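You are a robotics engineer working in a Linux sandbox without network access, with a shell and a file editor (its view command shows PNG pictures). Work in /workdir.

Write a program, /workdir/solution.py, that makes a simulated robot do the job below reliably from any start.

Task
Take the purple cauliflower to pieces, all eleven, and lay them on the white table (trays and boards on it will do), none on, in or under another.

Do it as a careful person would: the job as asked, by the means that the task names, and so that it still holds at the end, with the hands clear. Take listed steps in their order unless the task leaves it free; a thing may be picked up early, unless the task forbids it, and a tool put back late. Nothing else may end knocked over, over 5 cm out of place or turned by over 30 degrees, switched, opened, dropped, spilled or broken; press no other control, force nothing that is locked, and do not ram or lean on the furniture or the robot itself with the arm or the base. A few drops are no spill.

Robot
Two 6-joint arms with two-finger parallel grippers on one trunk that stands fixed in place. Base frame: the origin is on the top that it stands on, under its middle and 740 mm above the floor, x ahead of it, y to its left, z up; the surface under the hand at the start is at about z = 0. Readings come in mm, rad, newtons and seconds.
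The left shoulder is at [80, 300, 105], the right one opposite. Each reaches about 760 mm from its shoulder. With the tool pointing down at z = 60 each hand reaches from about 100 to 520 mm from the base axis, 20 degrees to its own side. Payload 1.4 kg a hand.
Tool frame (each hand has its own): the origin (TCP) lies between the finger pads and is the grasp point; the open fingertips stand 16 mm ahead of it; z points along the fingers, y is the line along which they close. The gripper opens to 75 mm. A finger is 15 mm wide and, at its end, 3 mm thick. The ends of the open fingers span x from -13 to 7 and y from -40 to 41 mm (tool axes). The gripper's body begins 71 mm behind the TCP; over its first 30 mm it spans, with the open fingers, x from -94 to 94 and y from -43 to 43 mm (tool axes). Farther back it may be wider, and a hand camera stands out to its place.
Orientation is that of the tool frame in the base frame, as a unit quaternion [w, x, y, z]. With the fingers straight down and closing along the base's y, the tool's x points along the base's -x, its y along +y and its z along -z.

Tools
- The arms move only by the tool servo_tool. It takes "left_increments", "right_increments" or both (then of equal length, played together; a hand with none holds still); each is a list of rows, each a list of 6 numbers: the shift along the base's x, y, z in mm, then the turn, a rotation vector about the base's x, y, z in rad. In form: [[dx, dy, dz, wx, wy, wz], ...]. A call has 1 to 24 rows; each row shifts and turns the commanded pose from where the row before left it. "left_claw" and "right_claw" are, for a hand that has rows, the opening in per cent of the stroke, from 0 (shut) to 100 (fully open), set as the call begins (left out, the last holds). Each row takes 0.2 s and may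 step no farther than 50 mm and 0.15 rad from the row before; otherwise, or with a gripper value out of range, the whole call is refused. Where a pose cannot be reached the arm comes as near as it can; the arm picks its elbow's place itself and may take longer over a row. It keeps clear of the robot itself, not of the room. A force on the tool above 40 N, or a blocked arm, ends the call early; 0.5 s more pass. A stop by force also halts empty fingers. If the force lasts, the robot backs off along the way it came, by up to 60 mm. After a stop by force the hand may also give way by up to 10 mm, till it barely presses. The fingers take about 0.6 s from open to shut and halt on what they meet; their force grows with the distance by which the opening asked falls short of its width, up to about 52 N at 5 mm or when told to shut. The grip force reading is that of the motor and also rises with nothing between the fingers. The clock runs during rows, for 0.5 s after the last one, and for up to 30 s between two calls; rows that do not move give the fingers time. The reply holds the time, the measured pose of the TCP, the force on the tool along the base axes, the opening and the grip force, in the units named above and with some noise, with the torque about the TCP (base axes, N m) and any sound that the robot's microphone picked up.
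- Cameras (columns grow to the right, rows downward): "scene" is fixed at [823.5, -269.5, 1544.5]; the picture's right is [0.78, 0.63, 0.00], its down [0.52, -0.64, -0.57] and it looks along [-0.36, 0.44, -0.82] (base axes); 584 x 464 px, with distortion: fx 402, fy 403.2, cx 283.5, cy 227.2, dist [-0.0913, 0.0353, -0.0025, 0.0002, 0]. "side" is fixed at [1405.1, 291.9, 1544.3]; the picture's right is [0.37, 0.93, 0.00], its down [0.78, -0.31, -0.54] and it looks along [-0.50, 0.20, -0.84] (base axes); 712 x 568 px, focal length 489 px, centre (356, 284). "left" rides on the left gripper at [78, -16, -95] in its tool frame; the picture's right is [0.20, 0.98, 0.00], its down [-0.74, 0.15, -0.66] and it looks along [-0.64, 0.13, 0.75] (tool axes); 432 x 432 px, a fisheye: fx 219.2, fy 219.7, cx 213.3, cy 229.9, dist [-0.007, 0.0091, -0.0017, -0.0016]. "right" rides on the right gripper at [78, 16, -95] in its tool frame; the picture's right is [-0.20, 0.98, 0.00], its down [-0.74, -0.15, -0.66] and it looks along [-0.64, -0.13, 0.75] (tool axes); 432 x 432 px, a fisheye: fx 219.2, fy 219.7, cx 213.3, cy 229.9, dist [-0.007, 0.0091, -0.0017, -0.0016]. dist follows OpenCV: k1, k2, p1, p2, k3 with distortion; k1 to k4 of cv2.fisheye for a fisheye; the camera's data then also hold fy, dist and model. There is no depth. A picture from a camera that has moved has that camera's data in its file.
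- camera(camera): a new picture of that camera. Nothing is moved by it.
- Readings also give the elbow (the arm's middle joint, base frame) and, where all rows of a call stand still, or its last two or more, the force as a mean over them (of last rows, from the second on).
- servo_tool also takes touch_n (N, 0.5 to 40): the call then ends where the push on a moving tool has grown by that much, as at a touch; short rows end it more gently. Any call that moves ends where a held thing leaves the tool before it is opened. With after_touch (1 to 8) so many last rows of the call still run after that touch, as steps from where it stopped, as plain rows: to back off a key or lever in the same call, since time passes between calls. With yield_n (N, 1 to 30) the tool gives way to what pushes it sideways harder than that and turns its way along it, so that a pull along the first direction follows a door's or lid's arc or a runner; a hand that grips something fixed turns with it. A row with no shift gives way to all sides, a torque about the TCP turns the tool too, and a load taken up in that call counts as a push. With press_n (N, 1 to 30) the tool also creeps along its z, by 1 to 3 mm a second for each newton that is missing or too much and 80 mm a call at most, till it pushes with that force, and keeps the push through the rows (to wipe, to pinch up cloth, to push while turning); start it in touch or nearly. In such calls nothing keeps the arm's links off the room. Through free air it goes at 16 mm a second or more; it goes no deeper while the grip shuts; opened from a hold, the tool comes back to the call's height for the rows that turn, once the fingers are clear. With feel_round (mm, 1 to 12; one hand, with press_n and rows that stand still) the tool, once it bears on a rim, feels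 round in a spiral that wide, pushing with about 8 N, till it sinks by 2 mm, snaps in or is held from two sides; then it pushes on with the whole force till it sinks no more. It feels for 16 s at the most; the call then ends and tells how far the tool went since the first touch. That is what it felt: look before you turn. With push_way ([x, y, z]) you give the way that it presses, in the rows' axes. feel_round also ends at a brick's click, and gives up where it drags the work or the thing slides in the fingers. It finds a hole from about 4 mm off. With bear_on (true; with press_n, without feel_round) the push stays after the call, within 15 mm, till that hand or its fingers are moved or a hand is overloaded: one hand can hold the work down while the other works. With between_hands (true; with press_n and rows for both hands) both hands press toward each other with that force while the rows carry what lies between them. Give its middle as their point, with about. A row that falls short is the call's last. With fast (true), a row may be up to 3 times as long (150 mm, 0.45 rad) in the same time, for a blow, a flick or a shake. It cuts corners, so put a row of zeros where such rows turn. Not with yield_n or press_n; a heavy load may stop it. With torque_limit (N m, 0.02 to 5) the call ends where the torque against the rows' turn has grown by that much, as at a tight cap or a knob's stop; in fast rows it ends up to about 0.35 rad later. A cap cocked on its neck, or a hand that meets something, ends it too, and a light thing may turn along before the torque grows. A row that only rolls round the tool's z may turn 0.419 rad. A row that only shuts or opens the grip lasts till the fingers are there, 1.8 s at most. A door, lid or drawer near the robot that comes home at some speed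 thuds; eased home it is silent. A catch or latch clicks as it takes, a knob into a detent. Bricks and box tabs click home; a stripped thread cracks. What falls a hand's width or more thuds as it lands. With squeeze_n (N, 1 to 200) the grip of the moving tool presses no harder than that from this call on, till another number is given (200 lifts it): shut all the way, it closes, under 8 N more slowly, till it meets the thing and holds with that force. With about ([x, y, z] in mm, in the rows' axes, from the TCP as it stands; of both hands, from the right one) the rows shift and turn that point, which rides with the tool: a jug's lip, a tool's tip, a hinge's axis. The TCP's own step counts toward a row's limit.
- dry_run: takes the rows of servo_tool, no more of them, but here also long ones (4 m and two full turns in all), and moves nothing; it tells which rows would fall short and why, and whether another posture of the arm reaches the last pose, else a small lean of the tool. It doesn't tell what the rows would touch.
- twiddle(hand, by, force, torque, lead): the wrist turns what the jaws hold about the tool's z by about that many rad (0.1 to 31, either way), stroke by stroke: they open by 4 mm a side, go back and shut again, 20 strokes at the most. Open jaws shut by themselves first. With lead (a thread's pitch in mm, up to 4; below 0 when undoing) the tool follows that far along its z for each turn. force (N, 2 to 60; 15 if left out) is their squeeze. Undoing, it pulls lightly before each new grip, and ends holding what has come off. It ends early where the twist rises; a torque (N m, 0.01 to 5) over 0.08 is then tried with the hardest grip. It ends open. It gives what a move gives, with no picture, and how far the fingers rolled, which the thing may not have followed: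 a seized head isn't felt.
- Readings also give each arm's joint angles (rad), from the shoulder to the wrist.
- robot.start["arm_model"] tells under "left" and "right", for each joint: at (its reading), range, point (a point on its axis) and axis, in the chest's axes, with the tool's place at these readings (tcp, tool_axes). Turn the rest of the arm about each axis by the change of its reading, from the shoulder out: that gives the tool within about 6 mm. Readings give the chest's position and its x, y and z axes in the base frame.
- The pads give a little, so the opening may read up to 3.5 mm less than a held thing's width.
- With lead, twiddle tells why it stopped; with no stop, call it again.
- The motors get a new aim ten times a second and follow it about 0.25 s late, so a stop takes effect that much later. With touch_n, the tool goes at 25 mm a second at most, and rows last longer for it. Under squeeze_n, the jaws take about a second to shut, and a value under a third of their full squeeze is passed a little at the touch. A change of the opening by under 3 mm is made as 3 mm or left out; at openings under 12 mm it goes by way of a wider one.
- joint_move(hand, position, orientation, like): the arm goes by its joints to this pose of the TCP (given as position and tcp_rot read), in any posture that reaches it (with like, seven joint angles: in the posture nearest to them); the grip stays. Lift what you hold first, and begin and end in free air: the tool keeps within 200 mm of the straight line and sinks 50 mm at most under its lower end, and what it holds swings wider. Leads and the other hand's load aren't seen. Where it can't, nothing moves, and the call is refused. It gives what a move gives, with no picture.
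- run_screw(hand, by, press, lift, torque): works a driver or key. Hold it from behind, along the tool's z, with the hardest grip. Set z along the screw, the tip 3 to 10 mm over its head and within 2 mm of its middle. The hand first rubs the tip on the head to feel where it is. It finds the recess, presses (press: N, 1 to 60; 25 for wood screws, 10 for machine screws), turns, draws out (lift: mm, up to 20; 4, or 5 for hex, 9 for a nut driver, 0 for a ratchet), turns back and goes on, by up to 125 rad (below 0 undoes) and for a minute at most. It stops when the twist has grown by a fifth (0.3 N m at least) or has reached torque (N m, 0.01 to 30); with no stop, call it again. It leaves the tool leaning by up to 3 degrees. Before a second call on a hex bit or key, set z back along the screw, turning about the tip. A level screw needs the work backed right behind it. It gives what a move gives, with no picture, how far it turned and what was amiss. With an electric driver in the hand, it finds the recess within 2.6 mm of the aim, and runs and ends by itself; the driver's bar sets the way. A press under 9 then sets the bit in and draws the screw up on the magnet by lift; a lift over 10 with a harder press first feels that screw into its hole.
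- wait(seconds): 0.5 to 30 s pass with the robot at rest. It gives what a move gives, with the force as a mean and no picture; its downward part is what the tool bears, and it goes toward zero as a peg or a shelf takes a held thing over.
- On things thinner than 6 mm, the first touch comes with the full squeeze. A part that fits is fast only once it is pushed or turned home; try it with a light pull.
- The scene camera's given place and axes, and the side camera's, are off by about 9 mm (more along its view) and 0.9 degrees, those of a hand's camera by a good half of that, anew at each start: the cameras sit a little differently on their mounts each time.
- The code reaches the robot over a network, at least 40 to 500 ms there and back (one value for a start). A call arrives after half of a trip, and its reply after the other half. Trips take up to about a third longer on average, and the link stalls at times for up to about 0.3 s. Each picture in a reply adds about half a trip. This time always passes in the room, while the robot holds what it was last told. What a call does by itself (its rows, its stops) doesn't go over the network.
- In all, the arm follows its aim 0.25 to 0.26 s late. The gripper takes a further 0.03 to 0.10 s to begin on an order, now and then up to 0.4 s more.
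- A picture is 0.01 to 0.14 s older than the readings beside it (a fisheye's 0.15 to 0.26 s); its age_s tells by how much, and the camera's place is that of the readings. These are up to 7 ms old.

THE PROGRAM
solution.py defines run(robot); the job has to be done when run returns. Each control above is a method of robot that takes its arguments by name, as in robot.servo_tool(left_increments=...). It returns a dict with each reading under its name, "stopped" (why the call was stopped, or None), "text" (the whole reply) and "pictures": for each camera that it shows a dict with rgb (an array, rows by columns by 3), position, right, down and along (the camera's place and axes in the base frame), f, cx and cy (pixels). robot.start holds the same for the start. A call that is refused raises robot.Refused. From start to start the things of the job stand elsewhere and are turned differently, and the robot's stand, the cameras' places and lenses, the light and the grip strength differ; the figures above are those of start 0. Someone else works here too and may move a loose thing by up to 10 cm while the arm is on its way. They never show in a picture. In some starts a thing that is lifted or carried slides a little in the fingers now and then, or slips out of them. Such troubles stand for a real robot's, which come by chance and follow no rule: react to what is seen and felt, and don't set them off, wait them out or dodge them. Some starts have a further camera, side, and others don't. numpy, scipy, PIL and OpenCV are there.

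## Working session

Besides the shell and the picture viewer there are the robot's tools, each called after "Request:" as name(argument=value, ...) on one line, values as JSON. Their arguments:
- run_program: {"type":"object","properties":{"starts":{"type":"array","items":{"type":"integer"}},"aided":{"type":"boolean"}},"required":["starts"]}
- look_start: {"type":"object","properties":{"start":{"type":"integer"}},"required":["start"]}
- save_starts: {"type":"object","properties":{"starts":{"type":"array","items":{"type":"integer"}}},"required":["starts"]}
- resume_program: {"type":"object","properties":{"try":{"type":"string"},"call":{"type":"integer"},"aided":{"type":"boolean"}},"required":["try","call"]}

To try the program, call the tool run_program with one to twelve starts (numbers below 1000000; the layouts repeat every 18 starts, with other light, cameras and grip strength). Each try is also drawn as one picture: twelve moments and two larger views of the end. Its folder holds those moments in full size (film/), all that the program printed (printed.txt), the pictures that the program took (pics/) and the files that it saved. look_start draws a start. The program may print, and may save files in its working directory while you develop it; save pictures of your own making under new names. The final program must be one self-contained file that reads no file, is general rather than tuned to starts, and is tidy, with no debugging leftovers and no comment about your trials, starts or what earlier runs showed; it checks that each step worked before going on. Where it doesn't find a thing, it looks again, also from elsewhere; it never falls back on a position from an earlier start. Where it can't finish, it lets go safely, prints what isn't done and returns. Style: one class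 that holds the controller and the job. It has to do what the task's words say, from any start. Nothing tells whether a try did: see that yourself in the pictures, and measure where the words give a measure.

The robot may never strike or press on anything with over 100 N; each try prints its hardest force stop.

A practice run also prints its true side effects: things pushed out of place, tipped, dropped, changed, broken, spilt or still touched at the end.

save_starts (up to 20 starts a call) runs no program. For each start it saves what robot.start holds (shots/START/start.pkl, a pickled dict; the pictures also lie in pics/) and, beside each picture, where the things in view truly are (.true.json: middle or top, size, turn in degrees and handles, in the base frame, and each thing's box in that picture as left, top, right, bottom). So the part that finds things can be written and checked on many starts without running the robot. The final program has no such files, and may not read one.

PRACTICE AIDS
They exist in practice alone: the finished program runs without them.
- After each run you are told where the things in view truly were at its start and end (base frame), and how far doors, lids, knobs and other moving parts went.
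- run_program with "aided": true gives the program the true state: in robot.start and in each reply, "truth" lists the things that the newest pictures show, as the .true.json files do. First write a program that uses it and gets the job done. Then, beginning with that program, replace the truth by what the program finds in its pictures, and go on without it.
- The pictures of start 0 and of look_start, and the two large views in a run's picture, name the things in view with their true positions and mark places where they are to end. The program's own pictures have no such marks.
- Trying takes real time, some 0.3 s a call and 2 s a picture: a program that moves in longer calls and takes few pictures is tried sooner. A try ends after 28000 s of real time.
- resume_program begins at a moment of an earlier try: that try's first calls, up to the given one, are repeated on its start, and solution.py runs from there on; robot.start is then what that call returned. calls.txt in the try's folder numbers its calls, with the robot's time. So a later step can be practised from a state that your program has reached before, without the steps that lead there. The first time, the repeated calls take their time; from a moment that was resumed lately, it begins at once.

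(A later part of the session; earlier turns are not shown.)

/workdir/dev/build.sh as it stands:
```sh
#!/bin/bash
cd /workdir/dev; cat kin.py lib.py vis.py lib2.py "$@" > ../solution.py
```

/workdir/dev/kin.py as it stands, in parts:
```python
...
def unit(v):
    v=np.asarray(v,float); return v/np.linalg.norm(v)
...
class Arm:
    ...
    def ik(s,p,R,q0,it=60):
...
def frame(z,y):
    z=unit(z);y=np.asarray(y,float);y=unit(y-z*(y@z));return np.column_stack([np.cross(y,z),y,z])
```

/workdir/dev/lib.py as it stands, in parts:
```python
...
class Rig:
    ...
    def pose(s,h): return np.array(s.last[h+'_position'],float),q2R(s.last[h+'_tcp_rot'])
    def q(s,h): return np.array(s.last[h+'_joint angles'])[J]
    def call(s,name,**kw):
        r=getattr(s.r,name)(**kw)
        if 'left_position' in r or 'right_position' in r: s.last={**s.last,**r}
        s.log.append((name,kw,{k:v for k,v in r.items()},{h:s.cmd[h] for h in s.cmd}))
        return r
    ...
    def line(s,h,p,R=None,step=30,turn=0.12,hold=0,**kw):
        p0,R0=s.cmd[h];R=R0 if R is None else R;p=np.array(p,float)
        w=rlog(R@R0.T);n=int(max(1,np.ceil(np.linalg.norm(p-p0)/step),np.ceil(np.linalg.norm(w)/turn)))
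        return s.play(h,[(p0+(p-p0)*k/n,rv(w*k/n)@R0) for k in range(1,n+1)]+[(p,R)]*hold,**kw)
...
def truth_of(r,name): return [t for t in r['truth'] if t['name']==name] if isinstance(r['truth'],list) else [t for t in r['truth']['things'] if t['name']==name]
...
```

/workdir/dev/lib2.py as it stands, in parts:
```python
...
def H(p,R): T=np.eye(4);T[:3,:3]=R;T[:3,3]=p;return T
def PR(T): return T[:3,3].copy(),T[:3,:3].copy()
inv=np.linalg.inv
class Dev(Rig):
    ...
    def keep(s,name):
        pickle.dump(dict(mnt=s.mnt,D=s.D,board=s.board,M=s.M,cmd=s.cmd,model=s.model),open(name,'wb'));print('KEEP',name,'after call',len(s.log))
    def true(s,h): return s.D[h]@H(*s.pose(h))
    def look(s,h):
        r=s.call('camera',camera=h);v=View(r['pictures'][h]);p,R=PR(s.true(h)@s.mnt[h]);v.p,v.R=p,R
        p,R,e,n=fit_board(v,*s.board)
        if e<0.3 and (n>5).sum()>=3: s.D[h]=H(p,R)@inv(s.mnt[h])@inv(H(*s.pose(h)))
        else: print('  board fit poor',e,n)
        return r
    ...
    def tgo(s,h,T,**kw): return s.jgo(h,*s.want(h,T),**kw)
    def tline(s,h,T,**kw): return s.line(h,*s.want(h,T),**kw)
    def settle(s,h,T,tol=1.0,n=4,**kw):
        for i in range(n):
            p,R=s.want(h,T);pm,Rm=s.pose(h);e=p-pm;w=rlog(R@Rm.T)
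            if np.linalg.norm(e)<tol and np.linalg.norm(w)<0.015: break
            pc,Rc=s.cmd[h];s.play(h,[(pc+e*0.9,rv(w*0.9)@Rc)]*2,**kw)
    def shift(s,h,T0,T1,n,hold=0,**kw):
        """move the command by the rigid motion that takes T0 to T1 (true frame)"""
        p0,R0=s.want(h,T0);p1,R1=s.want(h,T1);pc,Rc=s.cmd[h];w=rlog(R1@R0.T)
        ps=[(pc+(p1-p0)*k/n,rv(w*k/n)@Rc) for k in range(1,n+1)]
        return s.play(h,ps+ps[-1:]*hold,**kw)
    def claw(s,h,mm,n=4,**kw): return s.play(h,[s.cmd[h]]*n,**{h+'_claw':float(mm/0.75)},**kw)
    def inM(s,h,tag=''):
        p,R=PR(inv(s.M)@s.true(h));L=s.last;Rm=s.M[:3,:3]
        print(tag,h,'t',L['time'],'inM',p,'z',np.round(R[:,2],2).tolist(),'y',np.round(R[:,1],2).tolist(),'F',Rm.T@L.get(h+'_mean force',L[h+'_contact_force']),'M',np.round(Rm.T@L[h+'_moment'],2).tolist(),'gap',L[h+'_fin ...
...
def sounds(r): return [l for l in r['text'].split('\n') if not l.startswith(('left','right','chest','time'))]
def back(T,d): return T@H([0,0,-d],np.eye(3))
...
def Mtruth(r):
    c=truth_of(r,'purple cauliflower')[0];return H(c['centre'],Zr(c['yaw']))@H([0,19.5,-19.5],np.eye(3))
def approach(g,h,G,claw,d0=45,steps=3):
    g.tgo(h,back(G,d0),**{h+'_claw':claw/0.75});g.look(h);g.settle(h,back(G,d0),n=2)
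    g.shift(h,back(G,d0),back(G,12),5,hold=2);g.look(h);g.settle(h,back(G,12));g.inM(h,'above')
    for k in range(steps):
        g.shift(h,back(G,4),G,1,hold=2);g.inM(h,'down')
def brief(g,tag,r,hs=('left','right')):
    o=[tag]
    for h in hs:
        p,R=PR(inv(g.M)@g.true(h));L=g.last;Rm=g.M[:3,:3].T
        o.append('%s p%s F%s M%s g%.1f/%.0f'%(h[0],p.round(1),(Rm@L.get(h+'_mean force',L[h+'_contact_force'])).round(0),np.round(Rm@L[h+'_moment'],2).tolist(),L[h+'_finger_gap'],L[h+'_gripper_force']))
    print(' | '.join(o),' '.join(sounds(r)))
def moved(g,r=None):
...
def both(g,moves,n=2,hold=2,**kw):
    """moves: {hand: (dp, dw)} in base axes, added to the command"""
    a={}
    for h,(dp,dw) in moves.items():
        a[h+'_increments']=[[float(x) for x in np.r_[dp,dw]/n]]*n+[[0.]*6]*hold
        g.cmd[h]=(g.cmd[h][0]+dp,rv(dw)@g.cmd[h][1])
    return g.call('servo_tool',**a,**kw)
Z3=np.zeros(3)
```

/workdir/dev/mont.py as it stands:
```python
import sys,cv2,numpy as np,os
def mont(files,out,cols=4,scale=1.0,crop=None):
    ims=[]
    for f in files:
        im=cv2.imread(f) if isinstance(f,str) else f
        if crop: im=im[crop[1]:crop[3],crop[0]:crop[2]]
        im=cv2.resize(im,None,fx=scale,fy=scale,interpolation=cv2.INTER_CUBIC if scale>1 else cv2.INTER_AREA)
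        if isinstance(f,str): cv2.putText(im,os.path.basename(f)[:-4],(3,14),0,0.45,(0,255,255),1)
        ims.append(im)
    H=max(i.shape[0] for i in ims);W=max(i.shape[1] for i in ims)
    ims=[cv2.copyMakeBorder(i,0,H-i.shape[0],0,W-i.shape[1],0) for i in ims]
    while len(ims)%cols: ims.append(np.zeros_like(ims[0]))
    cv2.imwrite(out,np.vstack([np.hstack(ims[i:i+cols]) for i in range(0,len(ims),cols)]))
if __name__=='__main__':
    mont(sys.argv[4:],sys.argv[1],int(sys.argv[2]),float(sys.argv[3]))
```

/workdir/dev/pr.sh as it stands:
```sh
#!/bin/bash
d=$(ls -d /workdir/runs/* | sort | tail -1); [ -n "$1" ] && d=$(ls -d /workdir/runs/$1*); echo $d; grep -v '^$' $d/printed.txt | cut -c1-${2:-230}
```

Request:
run_program(starts=[2], aided=true)

```text
start 2: the program ran to its end; ended at 41 s after 38 calls; force stops 0; side effects: cf core is still touched; floret p2 is still touched; picture: runs/016_start2/film.png
truly, at the start (base frame, mm): white table top [345.0, -31.0, 0.0], turned 90.0 degrees; purple cauliflower middle [202.0, -36.0, 31.0], turned 114.0 degrees; purple floret middle [177.0, 21.0, 30.0], turned 114.0 degrees; purple floret middle [183.0, 11.0, 55.0], turned 114.0 degrees; purple floret middle [193.0, -13.0, 71.0], turned 114.0 degrees; purple floret middle [213.0, 0.0, 56.0], turned 114.0 degrees; purple floret middle [228.0, 3.0, 32.0], turned 114.0 degrees; purple floret middle [210.0, -35.0, 67.0], turned 114.0 degrees; purple floret middle [234.0, -23.0, 38.0], turned 114.0 degrees; purple floret middle [213.0, -52.0, 55.0], turned 114.0 degrees; purple floret middle [231.0, -44.0, 35.0], turned 114.0 degrees; yellow parts board middle [210.0, -9.0, 6.0], turned -66.0 degrees; crank knob middle [305.0, -250.0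, -222.0], turned 90.0 degrees; grinding ring middle [310.0, 195.0, -231.0], turned -90.0 degrees; green hopper middle [395.0, -140.0, -220.0], turned -90.0 degrees; bearing wheel middle [220.0, 195.0, -233.0], turned -90.0 degrees
truly, at the end (base frame, mm): white table top [345.0, -31.0, 0.0], turned 90.0 degrees; purple cauliflower middle [198.0, -22.0, 31.0], turned 117.0 degrees; purple floret middle [170.0, 34.0, 30.0], turned 117.0 degrees; purple floret middle [177.0, 24.0, 55.0], turned 117.0 degrees; purple floret middle [198.0, 34.0, 33.0], turned 117.0 degrees; purple floret middle [188.0, 1.0, 71.0], turned 117.0 degrees; purple floret middle [207.0, 15.0, 56.0], turned 117.0 degrees; purple floret middle [223.0, 18.0, 32.0], turned 117.0 degrees; purple floret middle [206.0, -20.0, 67.0], turned 117.0 degrees; purple floret middle [229.0, -7.0, 38.0], turned 117.0 degrees; purple floret middle [210.0, -38.0, 54.0], turned 117.0 degrees; purple floret middle [227.0, -29.0, 34.0], turned 117.0 degrees; yellow parts board middle [210.0, -9.0, 6.0], turned -66.0 degrees; catch drawer middle [235.0, 30.0, -222.0], turned -90.0 degrees; hopper lid middle [305.0, -85.0, -229.0], turned -90.0 degrees; crank middle [210.0, -166.0, -228.0], turned -90.0 degrees
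```

```bash
cd /workdir; dev/pr.sh; d=$(ls -d runs/* | tail -1); python3 dev/mont.py tmp/m.png 4 1 $(ls $d/pics/*.png | grep -v 000_ | tail -8)
```

```text
/workdir/runs/016_start2
 right t 3.2 inM [-75.5 -15.8  74.1] z [0.52, 0.09, -0.85] y [0.0, -0.99, -0.11] F [-0.6 -1.3  0.2] M [0.04, 0.02, -0.01] gap 41.0 gf 0.1
 right t 6.7 inM [-58.5 -13.7  44.5] z [0.58, -0.01, -0.82] y [-0.01, -1.0, 0.0] F [-0.8 -1.1 -0.1] M [-0.01, 0.07, 0.01] gap 41.0 gf 0.0
 right t 10.8 inM [-58.5 -12.7  45.8] z [0.57, 0.0, -0.82] y [0.01, -1.0, 0.0] F [-0.8 -1.1 -0.1] M [-0.01, 0.03, 0.02] gap 41.0 gf 0.1
 right t 15.0 inM [-43.3 -13.4  23.3] z [0.58, -0.01, -0.82] y [0.0, -1.0, 0.01] F [-1.6  0.1  1. ] M [0.04, -0.03, -0.01] gap 41.0 gf 0.2
at stem right t 16.5 inM [-38.4 -14.7  16.6] z [0.57, 0.0, -0.82] y [0.0, -1.0, -0.0] F [-1.9  0.2  1.6] M [0.05, -0.01, 0.02] gap 41.0 gf 0.1
   core [ 11. -20.  19.] 117.0 0 9 odd: []
closed right t 19.4 inM [-37.5 -14.   16.6] z [0.57, 0.0, -0.82] y [0.0, -1.0, -0.0] F [-2.3  0.2  3.6] M [-0.02, 0.06, 0.01] gap 21.4 gf 42.3
   core [ 13. -20.  19.] 117.0 0 9 odd: []
 right t 19.4 inM [-37.3 -14.1  16.5] z [0.58, 0.0, -0.82] y [0.0, -1.0, -0.0] F [-2.3  0.2  3.6] M [-0.02, 0.06, 0.01] gap 21.4 gf 42.3
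KEEP /workdir/dev/s2_hold.pkl after call 19
above left t 32.2 inM [ 74.7 -21.1  64.3] z [-0.71, -0.0, -0.71] y [0.01, -1.0, -0.0] F [0.2 0.7 0.9] M [-0.0, -0.02, -0.05] gap 50.0 gf 0.1
down left t 33.3 inM [ 72.5 -21.2  63.5] z [-0.71, -0.0, -0.71] y [0.01, -1.0, -0.0] F [ 1.3  0.5 -0.4] M [0.04, -0.03, -0.01] gap 50.0 gf 0.0
down left t 34.5 inM [ 68.8 -20.8  62. ] z [-0.71, -0.0, -0.71] y [0.01, -1.0, -0.0] F [ 1.2 -0.2 -0.2] M [0.0, -0.04, 0.0] gap 50.0 gf 0.0
down left t 35.6 inM [ 68.2 -21.6  60.1] z [-0.7, -0.01, -0.71] y [0.01, -1.0, -0.0] F [4.  0.9 2.1] M [-0.05, -0.04, 0.08] gap 50.0 gf 0.1
down left t 36.8 inM [ 67.8 -21.8  59. ] z [-0.7, -0.01, -0.71] y [0.01, -1.0, 0.0] F [7.3 0.8 5.9] M [-0.12, -0.04, 0.12] gap 49.8 gf 0.1
 left t 36.8 inM [ 68.2 -21.8  57.7] z [-0.7, -0.01, -0.71] y [0.01, -1.0, 0.01] F [7.3 0.8 5.9] M [-0.12, -0.04, 0.12] gap 49.8 gf 0.1
closed left t 40.7 inM [ 67.2 -22.6  56.8] z [-0.7, -0.01, -0.72] y [0.01, -1.0, 0.0] F [5.6 0.5 4. ] M [-0.12, -0.05, 0.08] gap 30.4 gf 20.9
   core [  0. -21.  20.] 117.0 0 10 odd: []
KEEP /workdir/dev/s2_B.pkl after call 38
```

View /workdir/tmp/m.png

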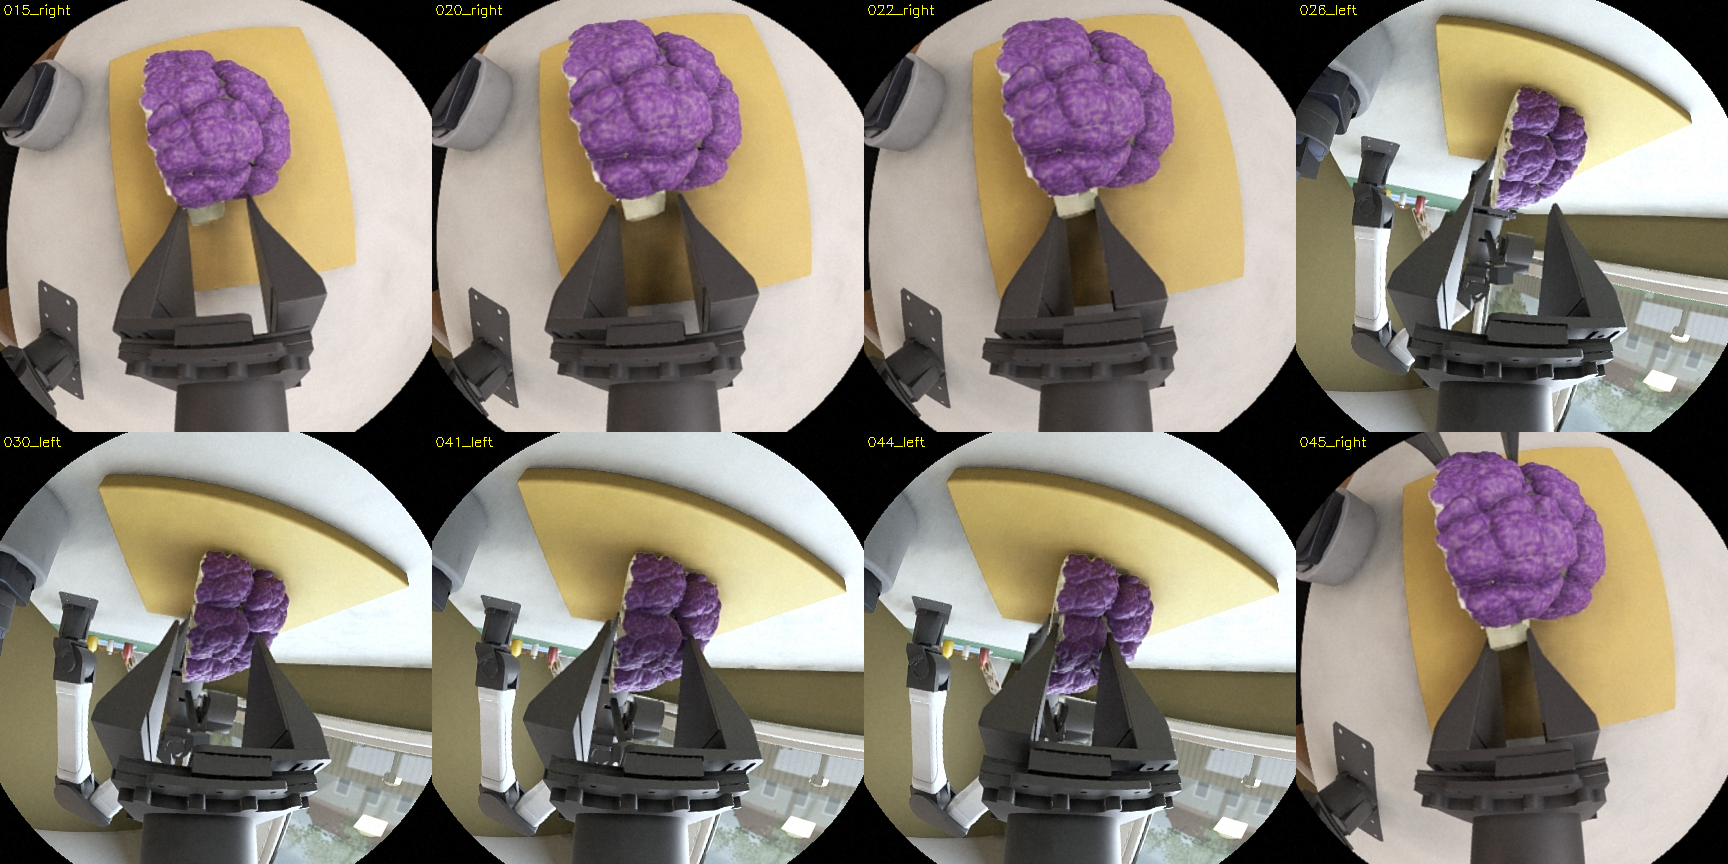

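```bash
cd /workdir; d=$(ls -d runs/* | tail -1); python3 -c "
import sys;sys.path.insert(0,'dev')
from mont import mont
mont(['$d/pics/%s.png'%n for n in('015_right','020_right','022_right')],'tmp/m.png',3,3.2,(120,100,310,300))"; ls $d/film
```

```text
00_0s.png
01_6s.png
02_6s.png
03_11s.png
04_17s.png
05_24s.png
06_24s.png
07_29s.png
08_34s.png
09_41s.png
10_41s.png
11_41s.png
```

View /workdir/tmp/m.png

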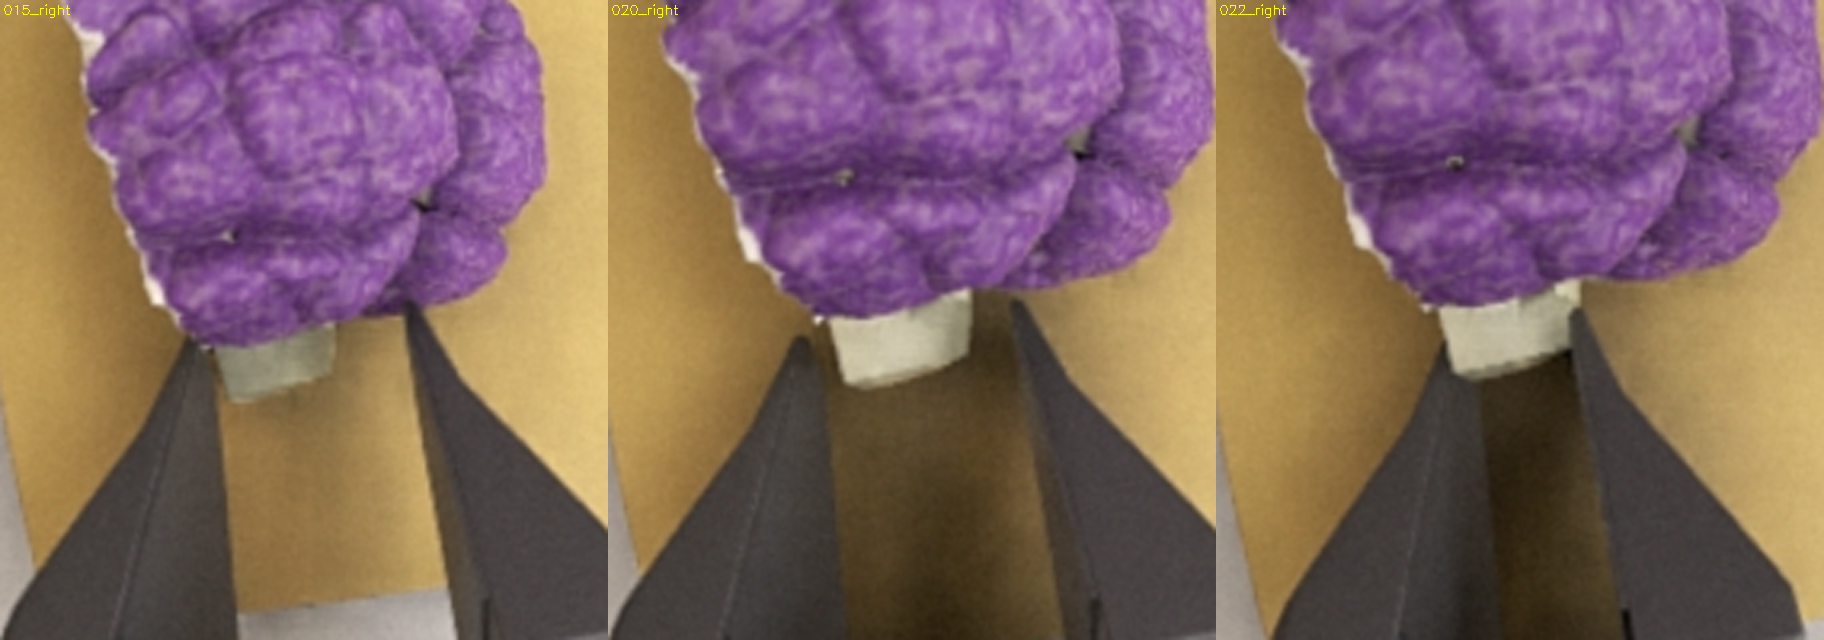

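```bash
cd /workdir; cat > dev/e8.py <<'EOF'
def run(robot):
    g=Dev(robot,'/workdir/dev/s2_B.pkl');M=g.M
    h='left'
    r=g.claw('right',0,4,squeeze_n=200)
    u=M[:3,:3]@unit([0.72,-0.15,0.68])
    r=both(g,{'left':(u*30,Z3),'right':(-u*40,Z3)},n=8);brief(g,'pull',r)
    for k in range(16):
        r=both(g,{'left':(u*7,Z3),'right':(-u*7,Z3)});brief(g,'pull %d'%k,r)
        if k%4==2: moved(g,g.call('camera',camera='left'))
        if r['stopped'] or r['left_finger_gap']<8 or 'pop' in r['text']: break
    moved(g,g.call('camera',camera='left'))
    print('\n'*2500)
EOF
dev/build.sh e8.py
```

```text
(no output)
```

Request:
resume_program(try="016_start2", call=38, aided=true)

```text
start 2: the program ran to its end; ended at 49 s after 5 calls; force stops 0; side effects: cf core is still touched; picture: runs/017_start2/film.png
truly, at the start (base frame, mm): white table top [345.0, -31.0, 0.0], turned 90.0 degrees; purple cauliflower middle [202.0, -36.0, 31.0], turned 114.0 degrees; purple floret middle [177.0, 21.0, 30.0], turned 114.0 degrees; purple floret middle [183.0, 11.0, 55.0], turned 114.0 degrees; purple floret middle [193.0, -13.0, 71.0], turned 114.0 degrees; purple floret middle [213.0, 0.0, 56.0], turned 114.0 degrees; purple floret middle [228.0, 3.0, 32.0], turned 114.0 degrees; purple floret middle [210.0, -35.0, 67.0], turned 114.0 degrees; purple floret middle [234.0, -23.0, 38.0], turned 114.0 degrees; purple floret middle [213.0, -52.0, 55.0], turned 114.0 degrees; purple floret middle [231.0, -44.0, 35.0], turned 114.0 degrees; yellow parts board middle [210.0, -9.0, 6.0], turned -66.0 degrees; crank knob middle [305.0, -250.0, -222.0], turned 90.0 degrees; grinding ring middle [310.0, 195.0, -231.0], turned -90.0 degrees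; green hopper middle [395.0, -140.0, -220.0], turned -90.0 degrees; bearing wheel middle [220.0, 195.0, -233.0], turned -90.0 degrees
truly, at the end (base frame, mm): white table top [345.0, -31.0, 0.0], turned 90.0 degrees; purple cauliflower middle [196.0, -23.0, 37.0], turned 118.0 degrees; purple floret middle [167.0, 31.0, 30.0], turned 118.0 degrees; purple floret middle [174.0, 25.0, 56.0], turned 118.0 degrees; purple floret middle [194.0, 32.0, 34.0], turned 118.0 degrees; purple floret middle [185.0, 3.0, 74.0], turned 118.0 degrees; purple floret middle [204.0, 16.0, 59.0], turned 118.0 degrees; purple floret middle [220.0, 17.0, 34.0], turned 118.0 degrees; purple floret middle [203.0, -18.0, 73.0], turned 118.0 degrees; purple floret middle [227.0, -8.0, 43.0], turned 118.0 degrees; purple floret middle [208.0, -37.0, 62.0], turned 118.0 degrees; purple floret middle [225.0, -29.0, 41.0], turned 118.0 degrees; yellow parts board middle [210.0, -9.0, 6.0], turned -66.0 degrees; hopper lid middle [305.0, -85.0, -229.0], turned -90.0 degrees; catch drawer middle [235.0, 30.0, -222.0], turned -90.0 degrees; crank middle [210.0, -166.0, -228.0], turned -90.0 degrees
```

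```bash
cd /workdir; dev/pr.sh "" 300
```

```text
/workdir/runs/017_start2
pull | l p[ 66.5 -23.8  74.1] F[-11.   3.  -9.] M[-0.26, -0.09, 0.15] g29.8/22 | r p[-55.1  -8.   17.1] F[11. -2.  6.] M[0.35, -0.04, -0.27] g21.0/54 
pull 0 | l p[ 67.  -25.   79.2] F[-14.   3. -11.] M[-0.23, -0.06, 0.16] g29.8/21 | r p[-55.8  -8.   20.1] F[14. -3.  8.] M[0.41, -0.13, -0.27] g20.8/53 
pull 1 | l p[ 92.5 -25.7  79.5] F[-4.  1. -4.] M[0.0, -0.01, 0.04] g0.0/43 | r p[-59.7  -8.3  21.8] F[12. -1. 14.] M[0.14, 0.67, 0.03] g20.6/52 stopped in row 4 (left hand): the held thing left the tool; the commanded pose is now the measured one
   core [  0. -19.  26.] 118.0 5 10 odd: []
```

```bash
cd /workdir; sed -i "s/    r=g.claw('right',0,4,squeeze_n=200)/    r=g.claw('right',0,4,squeeze_n=200);g.claw('left',0,5,squeeze_n=200)/" dev/e8.py; dev/build.sh e8.py
```

```text
(no output)
```

Request:
resume_program(try="016_start2", call=38, aided=true)

```text
start 2: the program ran to its end; ended at 54 s after 10 calls; force stops 0; side effects: floret p2 broken; floret p2 is still touched; picture: runs/018_start2/film.png
truly, at the start (base frame, mm): white table top [345.0, -31.0, 0.0], turned 90.0 degrees; purple cauliflower middle [202.0, -36.0, 31.0], turned 114.0 degrees; purple floret middle [177.0, 21.0, 30.0], turned 114.0 degrees; purple floret middle [183.0, 11.0, 55.0], turned 114.0 degrees; purple floret middle [193.0, -13.0, 71.0], turned 114.0 degrees; purple floret middle [213.0, 0.0, 56.0], turned 114.0 degrees; purple floret middle [228.0, 3.0, 32.0], turned 114.0 degrees; purple floret middle [210.0, -35.0, 67.0], turned 114.0 degrees; purple floret middle [234.0, -23.0, 38.0], turned 114.0 degrees; purple floret middle [213.0, -52.0, 55.0], turned 114.0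 degrees; purple floret middle [231.0, -44.0, 35.0], turned 114.0 degrees; yellow parts board middle [210.0, -9.0, 6.0], turned -66.0 degrees; crank knob middle [305.0, -250.0, -222.0], turned 90.0 degrees; grinding ring middle [310.0, 195.0, -231.0], turned -90.0 degrees; green hopper middle [395.0, -140.0, -220.0], turned -90.0 degrees; bearing wheel middle [220.0, 195.0, -233.0], turned -90.0 degrees
truly, at the end (base frame, mm): white table top [345.0, -31.0, 0.0], turned 90.0 degrees; purple cauliflower middle [184.0, 25.0, 42.0], turned 118.0 degrees; purple floret middle [155.0, 78.0, 58.0], turned 118.0 degrees; purple floret middle [167.0, 63.0, 79.0], turned 119.0 degrees; purple floret middle [183.0, 79.0, 56.0], turned 118.0 degrees; purple floret middle [181.0, 38.0, 87.0], turned 118.0 degrees; purple floret middle [197.0, 56.0, 72.0], turned 118.0 degrees; purple floret middle [207.0, 65.0, 47.0], turned 118.0 degrees; purple floret middle [199.0, 19.0, 76.0], turned 118.0 degrees; purple floret middle [216.0, 39.0, 46.0], turned 118.0 degrees; purple floret middle [200.0, 5.0, 59.0], turned 118.0 degrees; purple floret middle [213.0, 19.0, 39.0], turned 118.0 degrees; yellow parts board middle [210.0, -9.0, 6.0], turned -66.0 degrees; hopper lid middle [305.0, -85.0, -229.0], turned -90.0 degrees; crank middle [210.0, -166.0, -228.0], turned -90.0 degrees; catch drawer middle [235.0, 30.0, -222.0], turned -90.0 degrees
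```

```bash
cd /workdir; dev/pr.sh "" 300
```

```text
/workdir/runs/018_start2
pull | l p[ 68.3 -24.1  72.8] F[-12.   3. -10.] M[-0.19, -0.15, 0.14] g22.2/48 | r p[-54.5  -8.6  19.4] F[11. -2.  7.] M[0.34, -0.11, -0.32] g21.0/54 
pull 0 | l p[ 70.2 -24.3  76.5] F[-14.   3. -12.] M[-0.29, -0.19, 0.12] g22.2/47 | r p[-54.1  -7.9  21.6] F[14. -2.  9.] M[0.45, -0.2, -0.29] g20.8/54 
pull 1 | l p[ 71.2 -24.6  80.2] F[-17.   3. -14.] M[-0.34, -0.21, 0.21] g22.2/47 | r p[-55.3  -7.1  24.2] F[17. -3. 10.] M[0.52, -0.21, -0.35] g20.8/53 
pull 2 | l p[ 74.5 -24.7  90.7] F[-18.   3. -14.] M[-0.2, -0.08, 0.08] g20.2/50 | r p[-57.8  -7.2  25.6] F[19. -3. 12.] M[0.33, -0.27, -0.32] g20.8/53 
   core [  3. -21.  44.] 117.0 10 10 odd: []
pull 3 | l p[ 75.5 -25.3  92.4] F[-21.   3. -15.] M[-0.26, -0.08, 0.15] g20.2/50 | r p[-59.6  -7.   26.9] F[20. -2. 17.] M[0.4, 0.27, -0.45] g20.6/52 
pull 4 | l p[113.5 -28.7  86. ] F[ 0. -0. -4.] M[0.0, 0.04, 0.03] g20.2/50 | r p[-66.5  -7.1  30.7] F[15.  0. 26.] M[0.1, 0.42, 0.03] g0.0/39 stopped in row 4 (right hand): the held thing left the tool; the commanded pose is now the measured one
   core [ 49. -30.  30.] 118.0 17 10 odd: []
```

```bash
cd /workdir; cat > dev/e10.py <<'EOF'
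def run(robot):
    g=Dev(robot,'/workdir/dev/s2_hold.pkl');M=g.M=Mtruth(robot.start)
    h='left'
    G=M@H([66,-39,54],frame([-1,0.25,-1],[0,-1,0]))
    g.line(h,[330,200,150])
    approach(g,h,G,0,steps=5)
    g.look(h);g.inM(h);g.look('right')
    g.keep('/workdir/dev/s2_pry.pkl')
    for mm in(13,17,21,25,30,36):
        r=g.claw(h,mm,4);brief(g,'open %d'%mm,r)
        r2=g.look(h);moved(g,r2)
        if 'pop' in r['text']: break
    print('\n'*2500)
EOF
dev/build.sh e10.py
```

```text
(no output)
```

Request:
resume_program(try="016_start2", call=19, aided=true)

```text
start 2: the program ran to its end; ended at 48 s after 30 calls; force stops 1, the hardest at 53 N; side effects: cf board is still touched; cf core is still touched; floret p2 is still touched; picture: runs/019_start2/film.png
truly, at the start (base frame, mm): white table top [345.0, -31.0, 0.0], turned 90.0 degrees; purple cauliflower middle [202.0, -36.0, 31.0], turned 114.0 degrees; purple floret middle [177.0, 21.0, 30.0], turned 114.0 degrees; purple floret middle [183.0, 11.0, 55.0], turned 114.0 degrees; purple floret middle [193.0, -13.0, 71.0], turned 114.0 degrees; purple floret middle [213.0, 0.0, 56.0], turned 114.0 degrees; purple floret middle [228.0, 3.0, 32.0], turned 114.0 degrees; purple floret middle [210.0, -35.0, 67.0], turned 114.0 degrees; purple floret middle [234.0, -23.0, 38.0], turned 114.0 degrees; purple floret middle [213.0, -52.0, 55.0], turned 114.0 degrees; purple floret middle [231.0, -44.0, 35.0], turned 114.0 degrees; yellow parts board middle [210.0, -9.0, 6.0], turned -66.0 degrees; crank knob middle [305.0, -250.0, -222.0], turned 90.0 degrees; grinding ring middle [310.0, 195.0, -231.0], turned -90.0 degrees; green hopper middle [395.0, -140.0, -220.0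], turned -90.0 degrees; bearing wheel middle [220.0, 195.0, -233.0], turned -90.0 degrees
truly, at the end (base frame, mm): white table top [345.0, -31.0, 0.0], turned 90.0 degrees; purple cauliflower middle [196.0, -30.0, 31.0], turned 121.0 degrees; purple floret middle [165.0, 24.0, 30.0], turned 121.0 degrees; purple floret middle [172.0, 15.0, 55.0], turned 121.0 degrees; purple floret middle [192.0, 26.0, 33.0], turned 121.0 degrees; purple floret middle [184.0, -8.0, 70.0], turned 121.0 degrees; purple floret middle [203.0, 7.0, 56.0], turned 121.0 degrees; purple floret middle [218.0, 11.0, 32.0], turned 121.0 degrees; purple floret middle [204.0, -28.0, 67.0], turned 121.0 degrees; purple floret middle [227.0, -13.0, 38.0], turned 121.0 degrees; purple floret middle [209.0, -45.0, 54.0], turned 121.0 degrees; purple floret middle [225.0, -35.0, 35.0], turned 121.0 degrees; yellow parts board middle [210.0, -10.0, 6.0], turned -66.0 degrees; hopper lid middle [305.0, -85.0, -229.0], turned -90.0 degrees; crank middle [210.0, -166.0, -228.0], turned -90.0 degrees; catch drawer middle [235.0, 30.0, -222.0], turned -90.0 degrees
```

```bash
cd /workdir; dev/pr.sh "" 300;d=$(ls -d runs/* | tail -1); python3 dev/mont.py tmp/m.png 4 1 $(ls $d/pics/*.png | grep -v 000_ | tail -8)
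```

```text
/workdir/runs/019_start2
above left t 32.8 inM [ 79.4 -38.3  58.6] z [-0.68, 0.18, -0.71] y [-0.12, -0.98, -0.14] F [ 3.1 -1.   3.5] M [0.03, 0.14, -0.05] gap 0.0 gf 42.4
down left t 33.9 inM [ 78.6 -37.9  58.6] z [-0.68, 0.18, -0.71] y [-0.12, -0.98, -0.14] F [17.8 -1.5 15.3] M [0.05, 0.17, -0.01] gap 0.0 gf 43.2
down left t 35.1 inM [ 77.4 -38.   58.6] z [-0.68, 0.18, -0.71] y [-0.12, -0.98, -0.14] F [21.9 -2.1 19.4] M [0.05, 0.2, -0.03] gap 0.0 gf 43.0
down left t 36.2 inM [ 76.1 -38.1  58.4] z [-0.68, 0.18, -0.71] y [-0.12, -0.98, -0.14] F [24.7 -3.1 21.6] M [-0.03, 0.24, -0.05] gap 0.0 gf 43.1
down left t 37.4 inM [ 74.3 -37.6  58.2] z [-0.68, 0.18, -0.71] y [-0.11, -0.98, -0.14] F [27.  -3.9 25.3] M [0.02, 0.28, -0.06] gap 0.0 gf 42.9
STOP time: 38.5
left_position: [181.5, 62.7, 63.4]
left_tcp_rot: [0.24, 0.509, 0.779, -0.276]
left_contact_force: [-1.2, 3.7, 3.8]
left_mean force: [-9.12, 28.03, 26.66]
left_moment: [-0.06, -0.02, 0.03]
left_finger_gap: 0.4
left_gripper_force: 2.4
left_joint angles: [0.901, -0.435, 0.0, 2.538, 0.361, 1.218, -0.129]
left_elbow: [4.0, 371.0, 344.9]
right_position: [206.0, -66.2, 41.5]
right_tcp_rot: [-0.241, 0.503, 0.801, 0.216]
right_contact_force: [0.4, -6.7, 5.9]
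right_mean force: [3.25, -13.6, 9.28]
right_moment: [-0.02, -0.17, 0.02]
right_finger_gap: 21.4
right_gripper_force: 41.6
right_joint angles: [0.503, -0.068, 0.0, 2.512, 0.527, 0.929, 1.681]
right_elbow: [62.0, -299.0, 368.1]
left joints allow a turn about the tool's z of: [2.094, -2.269]
chest position: [0.1, -0.1, 105.0]
chest axes: [[1.0, 0.0, 0.0001], [0.0, 1.0, 0.0], [-0.0001, 0.0, 1.0]]
stops so far: 1, the hardest at 53 N
stopped in row 3 (left hand): the force on the tool passed its limit at 53 N (the readings are from after the stop); the commanded pose is now the measured one
down left t 38.5 inM [ 74.7 -39.3  60.8] z [-0.68, 0.17, -0.71] y [-0.12, -0.99, -0.13] F [29.1 -4.6 26.7] M [0.01, 0.06, 0.03] gap 0.4 gf 2.4
 left t 38.5 inM [ 74.6 -39.   60.6] z [-0.69, 0.17, -0.71] y [-0.11, -0.99, -0.13] F [29.1 -4.6 26.7] M [0.01, 0.06, 0.03] gap 0.4 gf 2.4
KEEP /workdir/dev/s2_pry.pkl after call 18
open 13 | l p[ 75.2 -42.2  59.9] F[ 4. -2.  3.] M[0.02, 0.04, -0.01] g13.2/0 | r p[-56.3 -10.7  17.2] F[-4.  1.  3.] M[-0.05, -0.01, 0.13] g21.4/41 stops so far: 1, the hardest at 53 N
   core [ -6. -19.  20.] 118.0 0 10 odd: []
open 17 | l p[ 74.7 -43.2  59.9] F[ 4. -2.  3.] M[0.04, 0.07, -0.01] g17.2/0 | r p[-56.2 -10.6  17.2] F[-4.  1.  3.] M[-0.03, 0.0, 0.12] g21.2/41 stops so far: 1, the hardest at 53 N
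   core [ -6. -19.  20.] 118.0 0 10 odd: []
open 21 | l p[ 75.  -44.2  59.6] F[ 4. -2.  3.] M[0.05, 0.03, -0.02] g21.0/0 | r p[-56.2 -10.5  17.1] F[-4.  2.  3.] M[-0.03, 0.03, 0.17] g21.2/41 stops so far: 1, the hardest at 53 N
   core [ -6. -18.  20.] 119.0 0 10 odd: []
open 25 | l p[ 74.9 -45.3  59.7] F[ 4. -2.  3.] M[0.03, 0.04, 0.02] g24.8/0 | r p[-56.2 -10.3  17.1] F[-4.  1.  3.] M[-0.04, 0.02, 0.17] g21.2/42 stops so far: 1, the hardest at 53 N
   core [ -6. -18.  20.] 119.0 0 10 odd: []
open 30 | l p[ 75.  -46.2  59.5] F[ 4. -3.  3.] M[0.08, 0.05, -0.06] g29.6/0 | r p[-56.2 -10.1  17.2] F[-4.  1.  3.] M[-0.05, 0.01, 0.23] g21.2/41 stops so far: 1, the hardest at 53 N
   core [ -5. -17.  20.] 120.0 0 10 odd: []
open 36 | l p[ 75.3 -47.2  59.4] F[ 4. -3.  4.] M[0.06, 0.1, -0.03] g35.6/0 | r p[-56.2  -9.9  17.2] F[-4.  1.  3.] M[-0.03, -0.03, 0.21] g21.2/41 stops so far: 1, the hardest at 53 N
   core [ -6. -15.  20.] 121.0 0 10 odd: []
```

View /workdir/tmp/m.png

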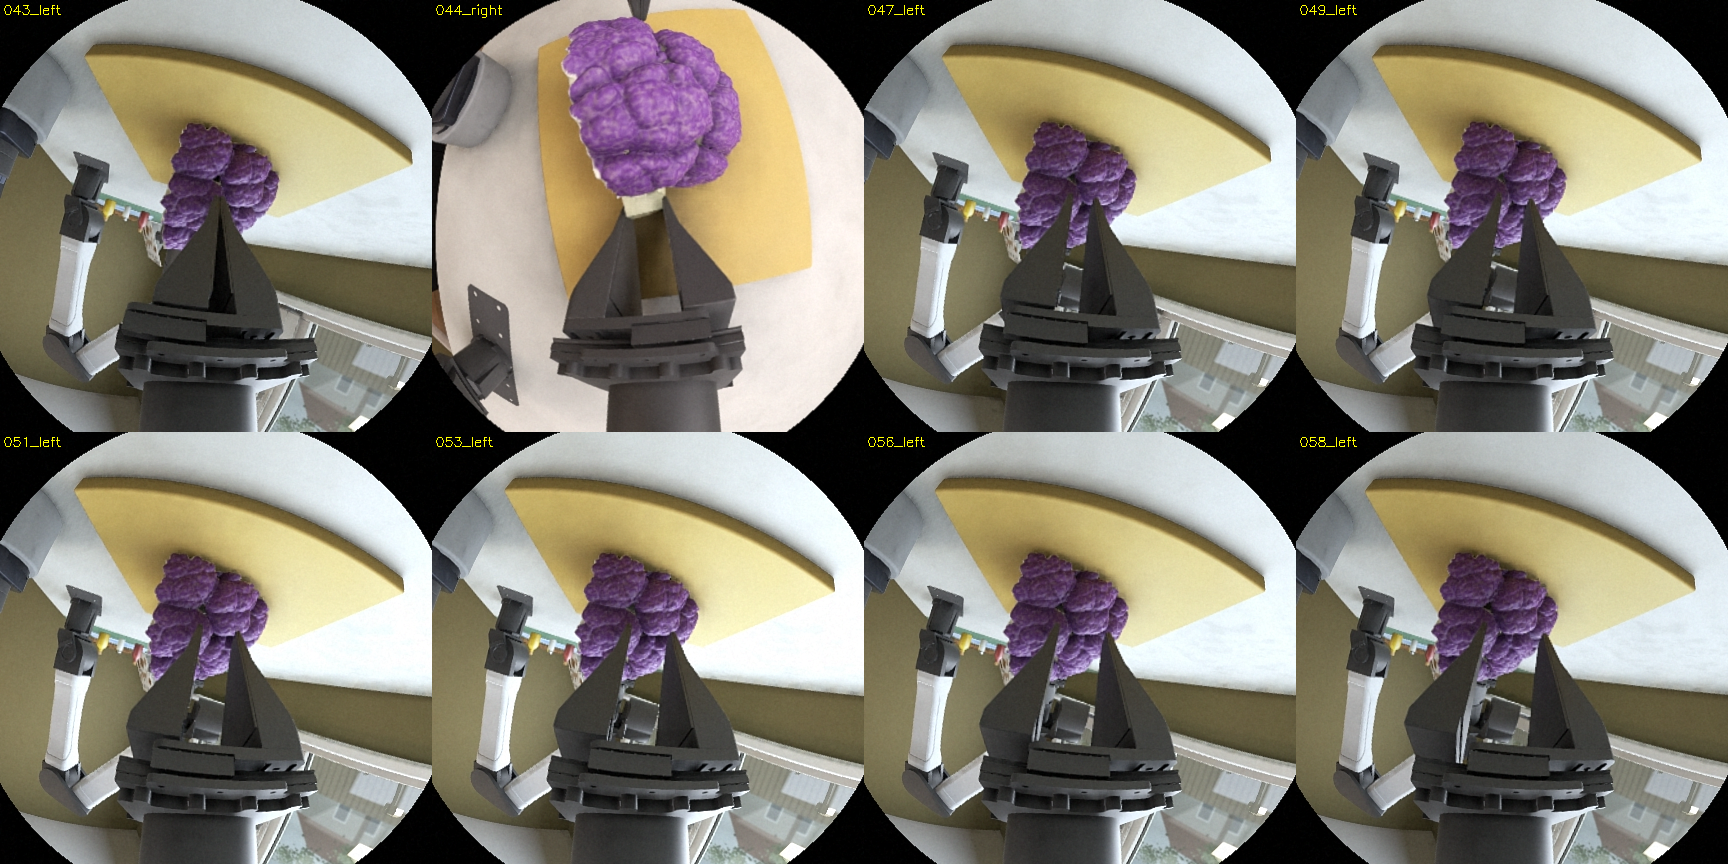

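```bash
cd /workdir; cat > dev/e11.py <<'EOF'
def probe(g,h,name,pt,d,y):
    M=g.M
    R=frame(d,y);G=M@H(np.array(pt,float)-R@[2,0,16],R)
    a=g.arm[h]
    if a.ik(*PR(G),g.q(h))[1]>1:
        R=frame(d,-np.array(y));G=M@H(np.array(pt,float)-R@[2,0,16],R)
    g.tgo(h,back(G,30),**{h+'_claw':0});g.look(h);g.settle(h,back(G,30),n=2)
    g.shift(h,back(G,30),back(G,10),3,hold=2);g.look(h);g.settle(h,back(G,10),n=2)
    u=G[:3,2];n=0
    for k in range(16):
        r=both(g,{h:(u*5,Z3)});n+=1
        F=np.linalg.norm(r[h+'_mean force'])
        tip=(inv(M)@g.true(h)@[2,0,16,1])[:3]
        print(name,k,tip,M[:3,:3].T@r[h+'_mean force'],' '.join(sounds(r)))
        if F>33 or r['stopped'] or 'pop' in r['text']: break
    g.cmd[h]=g.pose(h) if r['stopped'] else g.cmd[h]
    g.tline(h,back(G,35),hold=1);r=g.look(h);moved(g,r)
    if truth_of(r,'purple cauliflower'): g.M=Mtruth(r)
def run(robot):
    g=Dev(robot);M=g.M
    g.line('right',[300,-200,150])
    probe(g,'right','I',[-22,-20,62],[0,0,-1],[0,1,0])
    probe(g,'right','E',[26,-55,60],[0,0,-1],[0,1,0])
    g.line('right',[300,-200,150])
    g.line('left',[300,200,150])
    probe(g,'left','B',[60,-20,60],[0,0,-1],[0,-1,0])
    print('\n'*2500)
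EOF
dev/build.sh e11.py
```

```text
(no output)
```

Request:
run_program(starts=[4], aided=true)

```text
start 4: the program ran to its end; ended at 117 s after 69 calls; force stops 0; side effects: none; picture: runs/020_start4/film.png
truly, at the start (base frame, mm): white table top [345.0, -31.0, 0.0], turned 90.0 degrees; purple cauliflower middle [179.0, -9.0, 31.0], turned 85.0 degrees; purple floret middle [184.0, 53.0, 30.0], turned 85.0 degrees; purple floret middle [184.0, 41.0, 55.0], turned 85.0 degrees; purple floret middle [207.0, 39.0, 33.0], turned 85.0 degrees; purple floret middle [181.0, 16.0, 71.0], turned 85.0 degrees; purple floret middle [205.0, 17.0, 56.0], turned 85.0 degrees; purple floret middle [220.0, 12.0, 32.0], turned 85.0 degrees; purple floret middle [186.0, -12.0, 67.0], turned 85.0 degrees; purple floret middle [213.0, -13.0, 38.0], turned 85.0 degrees; purple floret middle [180.0, -29.0, 55.0], turned 85.0 degrees; purple floret middle [199.0, -30.0, 35.0], turned 85.0 degrees; yellow parts board middle [198.0, 10.0, 6.0], turned -95.0 degrees
truly, at the end (base frame, mm): white table top [345.0, -31.0, 0.0], turned 90.0 degrees; purple cauliflower middle [171.0, -12.0, 31.0], turned 93.0 degrees; purple floret middle [168.0, 50.0, 30.0], turned 93.0 degrees; purple floret middle [170.0, 39.0, 55.0], turned 93.0 degrees; purple floret middle [193.0, 39.0, 33.0], turned 93.0 degrees; purple floret middle [170.0, 13.0, 71.0], turned 93.0 degrees; purple floret middle [194.0, 18.0, 56.0], turned 93.0 degrees; purple floret middle [209.0, 14.0, 32.0], turned 93.0 degrees; purple floret middle [178.0, -14.0, 67.0], turned 93.0 degrees; purple floret middle [205.0, -11.0, 38.0], turned 93.0 degrees; purple floret middle [175.0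, -31.0, 55.0], turned 93.0 degrees; purple floret middle [194.0, -30.0, 35.0], turned 93.0 degrees; yellow parts board middle [198.0, 10.0, 6.0], turned -95.0 degrees
```

```bash
cd /workdir; dev/pr.sh "" 300
```

```text
/workdir/runs/020_start4
I 0 [-25.  -19.5  68.8] [ 1.1 -1.   7.8] 
I 1 [-26.  -19.3  67.3] [ 0.9 -1.1 10.1] 
I 2 [-26.4 -19.2  66.4] [ 1.3 -0.9 12. ] 
I 3 [-26.8 -18.9  65.2] [ 0.5 -0.9 14.6] 
I 4 [-27.  -19.1  64.7] [ 0.7 -0.8 16.8] 
I 5 [-27.  -18.9  64.3] [-0.2 -0.3 19.8] 
I 6 [-27.2 -19.3  63.7] [-0.   0.1 22.5] 
I 7 [-27.2 -19.3  63.3] [-0.4  0.4 24.2] 
I 8 [-27.9 -19.   61.8] [-1.1  0.5 26.7] 
I 9 [-28.3 -18.6  60.5] [-1.   0.5 28.7] 
I 10 [-28.3 -18.8  58.9] [-1.   0.1 30.8] 
I 11 [-28.1 -18.7  58.7] [-0.8  0.  34. ] 
   core [  1. -19.  19.] 85.0 0 10 odd: []
E 0 [ 26.5 -55.2  67.2] [ 1.4 -0.5  5.2] 
E 1 [ 26.  -56.3  66.5] [ 2.5 -1.7  9.4] 
E 2 [ 26.  -56.8  66. ] [ 2.4 -1.4 11.1] 
E 3 [ 27.1 -60.2  52.3] [ 1.1 -1.6  6.7] 
E 4 [ 28.7 -60.3  47.8] [ 0.  -0.8  1.5] 
E 5 [ 28.9 -60.1  42.4] [ 0.2 -0.5  1. ] 
E 6 [ 29.3 -60.3  40.4] [ 0.9 -1.8  6.4] 
E 7 [ 29.5 -60.7  38.9] [ 1.6 -1.9  9.7] 
E 8 [ 29.6 -61.2  38.1] [ 1.9 -1.6 12.1] 
E 9 [ 29.7 -60.7  37.6] [ 2.1 -1.3 14.1] 
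E 10 [ 29.9 -61.2  37.1] [ 1.7 -1.6 16.2] 
E 11 [ 29.8 -61.3  36.5] [ 1.4 -1.2 17.9] 
E 12 [ 29.9 -61.7  36. ] [ 1.6 -1.  20.1] 
E 13 [ 30.2 -61.9  35.4] [ 1.4 -0.6 21.9] 
E 14 [ 30.  -62.1  34.7] [ 1.2 -0.5 24. ] 
E 15 [ 29.7 -62.4  33.6] [ 0.6  0.1 25.2] 
   core [ -5. -12.  20.] 94.0 0 10 odd: []
B 0 [ 59.9 -20.3  66.7] [-0.   0.3  1.8] 
B 1 [ 59.9 -19.9  66.2] [-1.3 -0.2  7.3] 
B 2 [ 59.9 -19.8  65.7] [-1.  -0.3 12.5] 
B 3 [ 60.  -20.1  65.2] [-1.2 -0.  15.9] 
B 4 [ 60.3 -20.2  64.8] [-1.1  0.4 18.5] 
B 5 [ 60.3 -20.3  64.5] [-0.9  0.3 21.4] 
B 6 [ 60.5 -20.1  64. ] [-0.   0.9 24. ] 
B 7 [ 62.  -20.1  62.7] [ 0.3  1.1 26.6] 
B 8 [ 62.1 -20.   60.8] [ 0.6  0.9 29.2] 
B 9 [ 61.7 -20.3  59.7] [ 1.1  1.1 31.1] 
B 10 [ 61.6 -20.6  59.4] [ 1.3  1.7 34.3] 
   core [ -0. -20.  20.] 93.0 0 10 odd: []
```

```bash
cd /workdir; cat > dev/e8.py <<'EOF'
def run(robot):
    g=Dev(robot,'/workdir/dev/s2_B.pkl');M=g.M
    h='left'
    r=g.claw('right',0,4,squeeze_n=200);g.claw('left',0,5,squeeze_n=200)
    u=M[:3,:3]@unit([0.92,-0.09,0.38])
    r=both(g,{'left':(u*30,Z3),'right':(-u*40,Z3)},n=8);brief(g,'pull',r)
    for k in range(20):
        r=both(g,{'left':(u*6,Z3),'right':(-u*6,Z3)});brief(g,'pull %d'%k,r)
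        if k%4==2: moved(g,g.call('camera',camera='left'))
        if r['stopped'] or r['left_finger_gap']<8 or 'pop' in r['text']: break
    moved(g,g.call('camera',camera='left'))
    print('\n'*2500)
EOF
dev/build.sh e8.py
```

```text
(no output)
```

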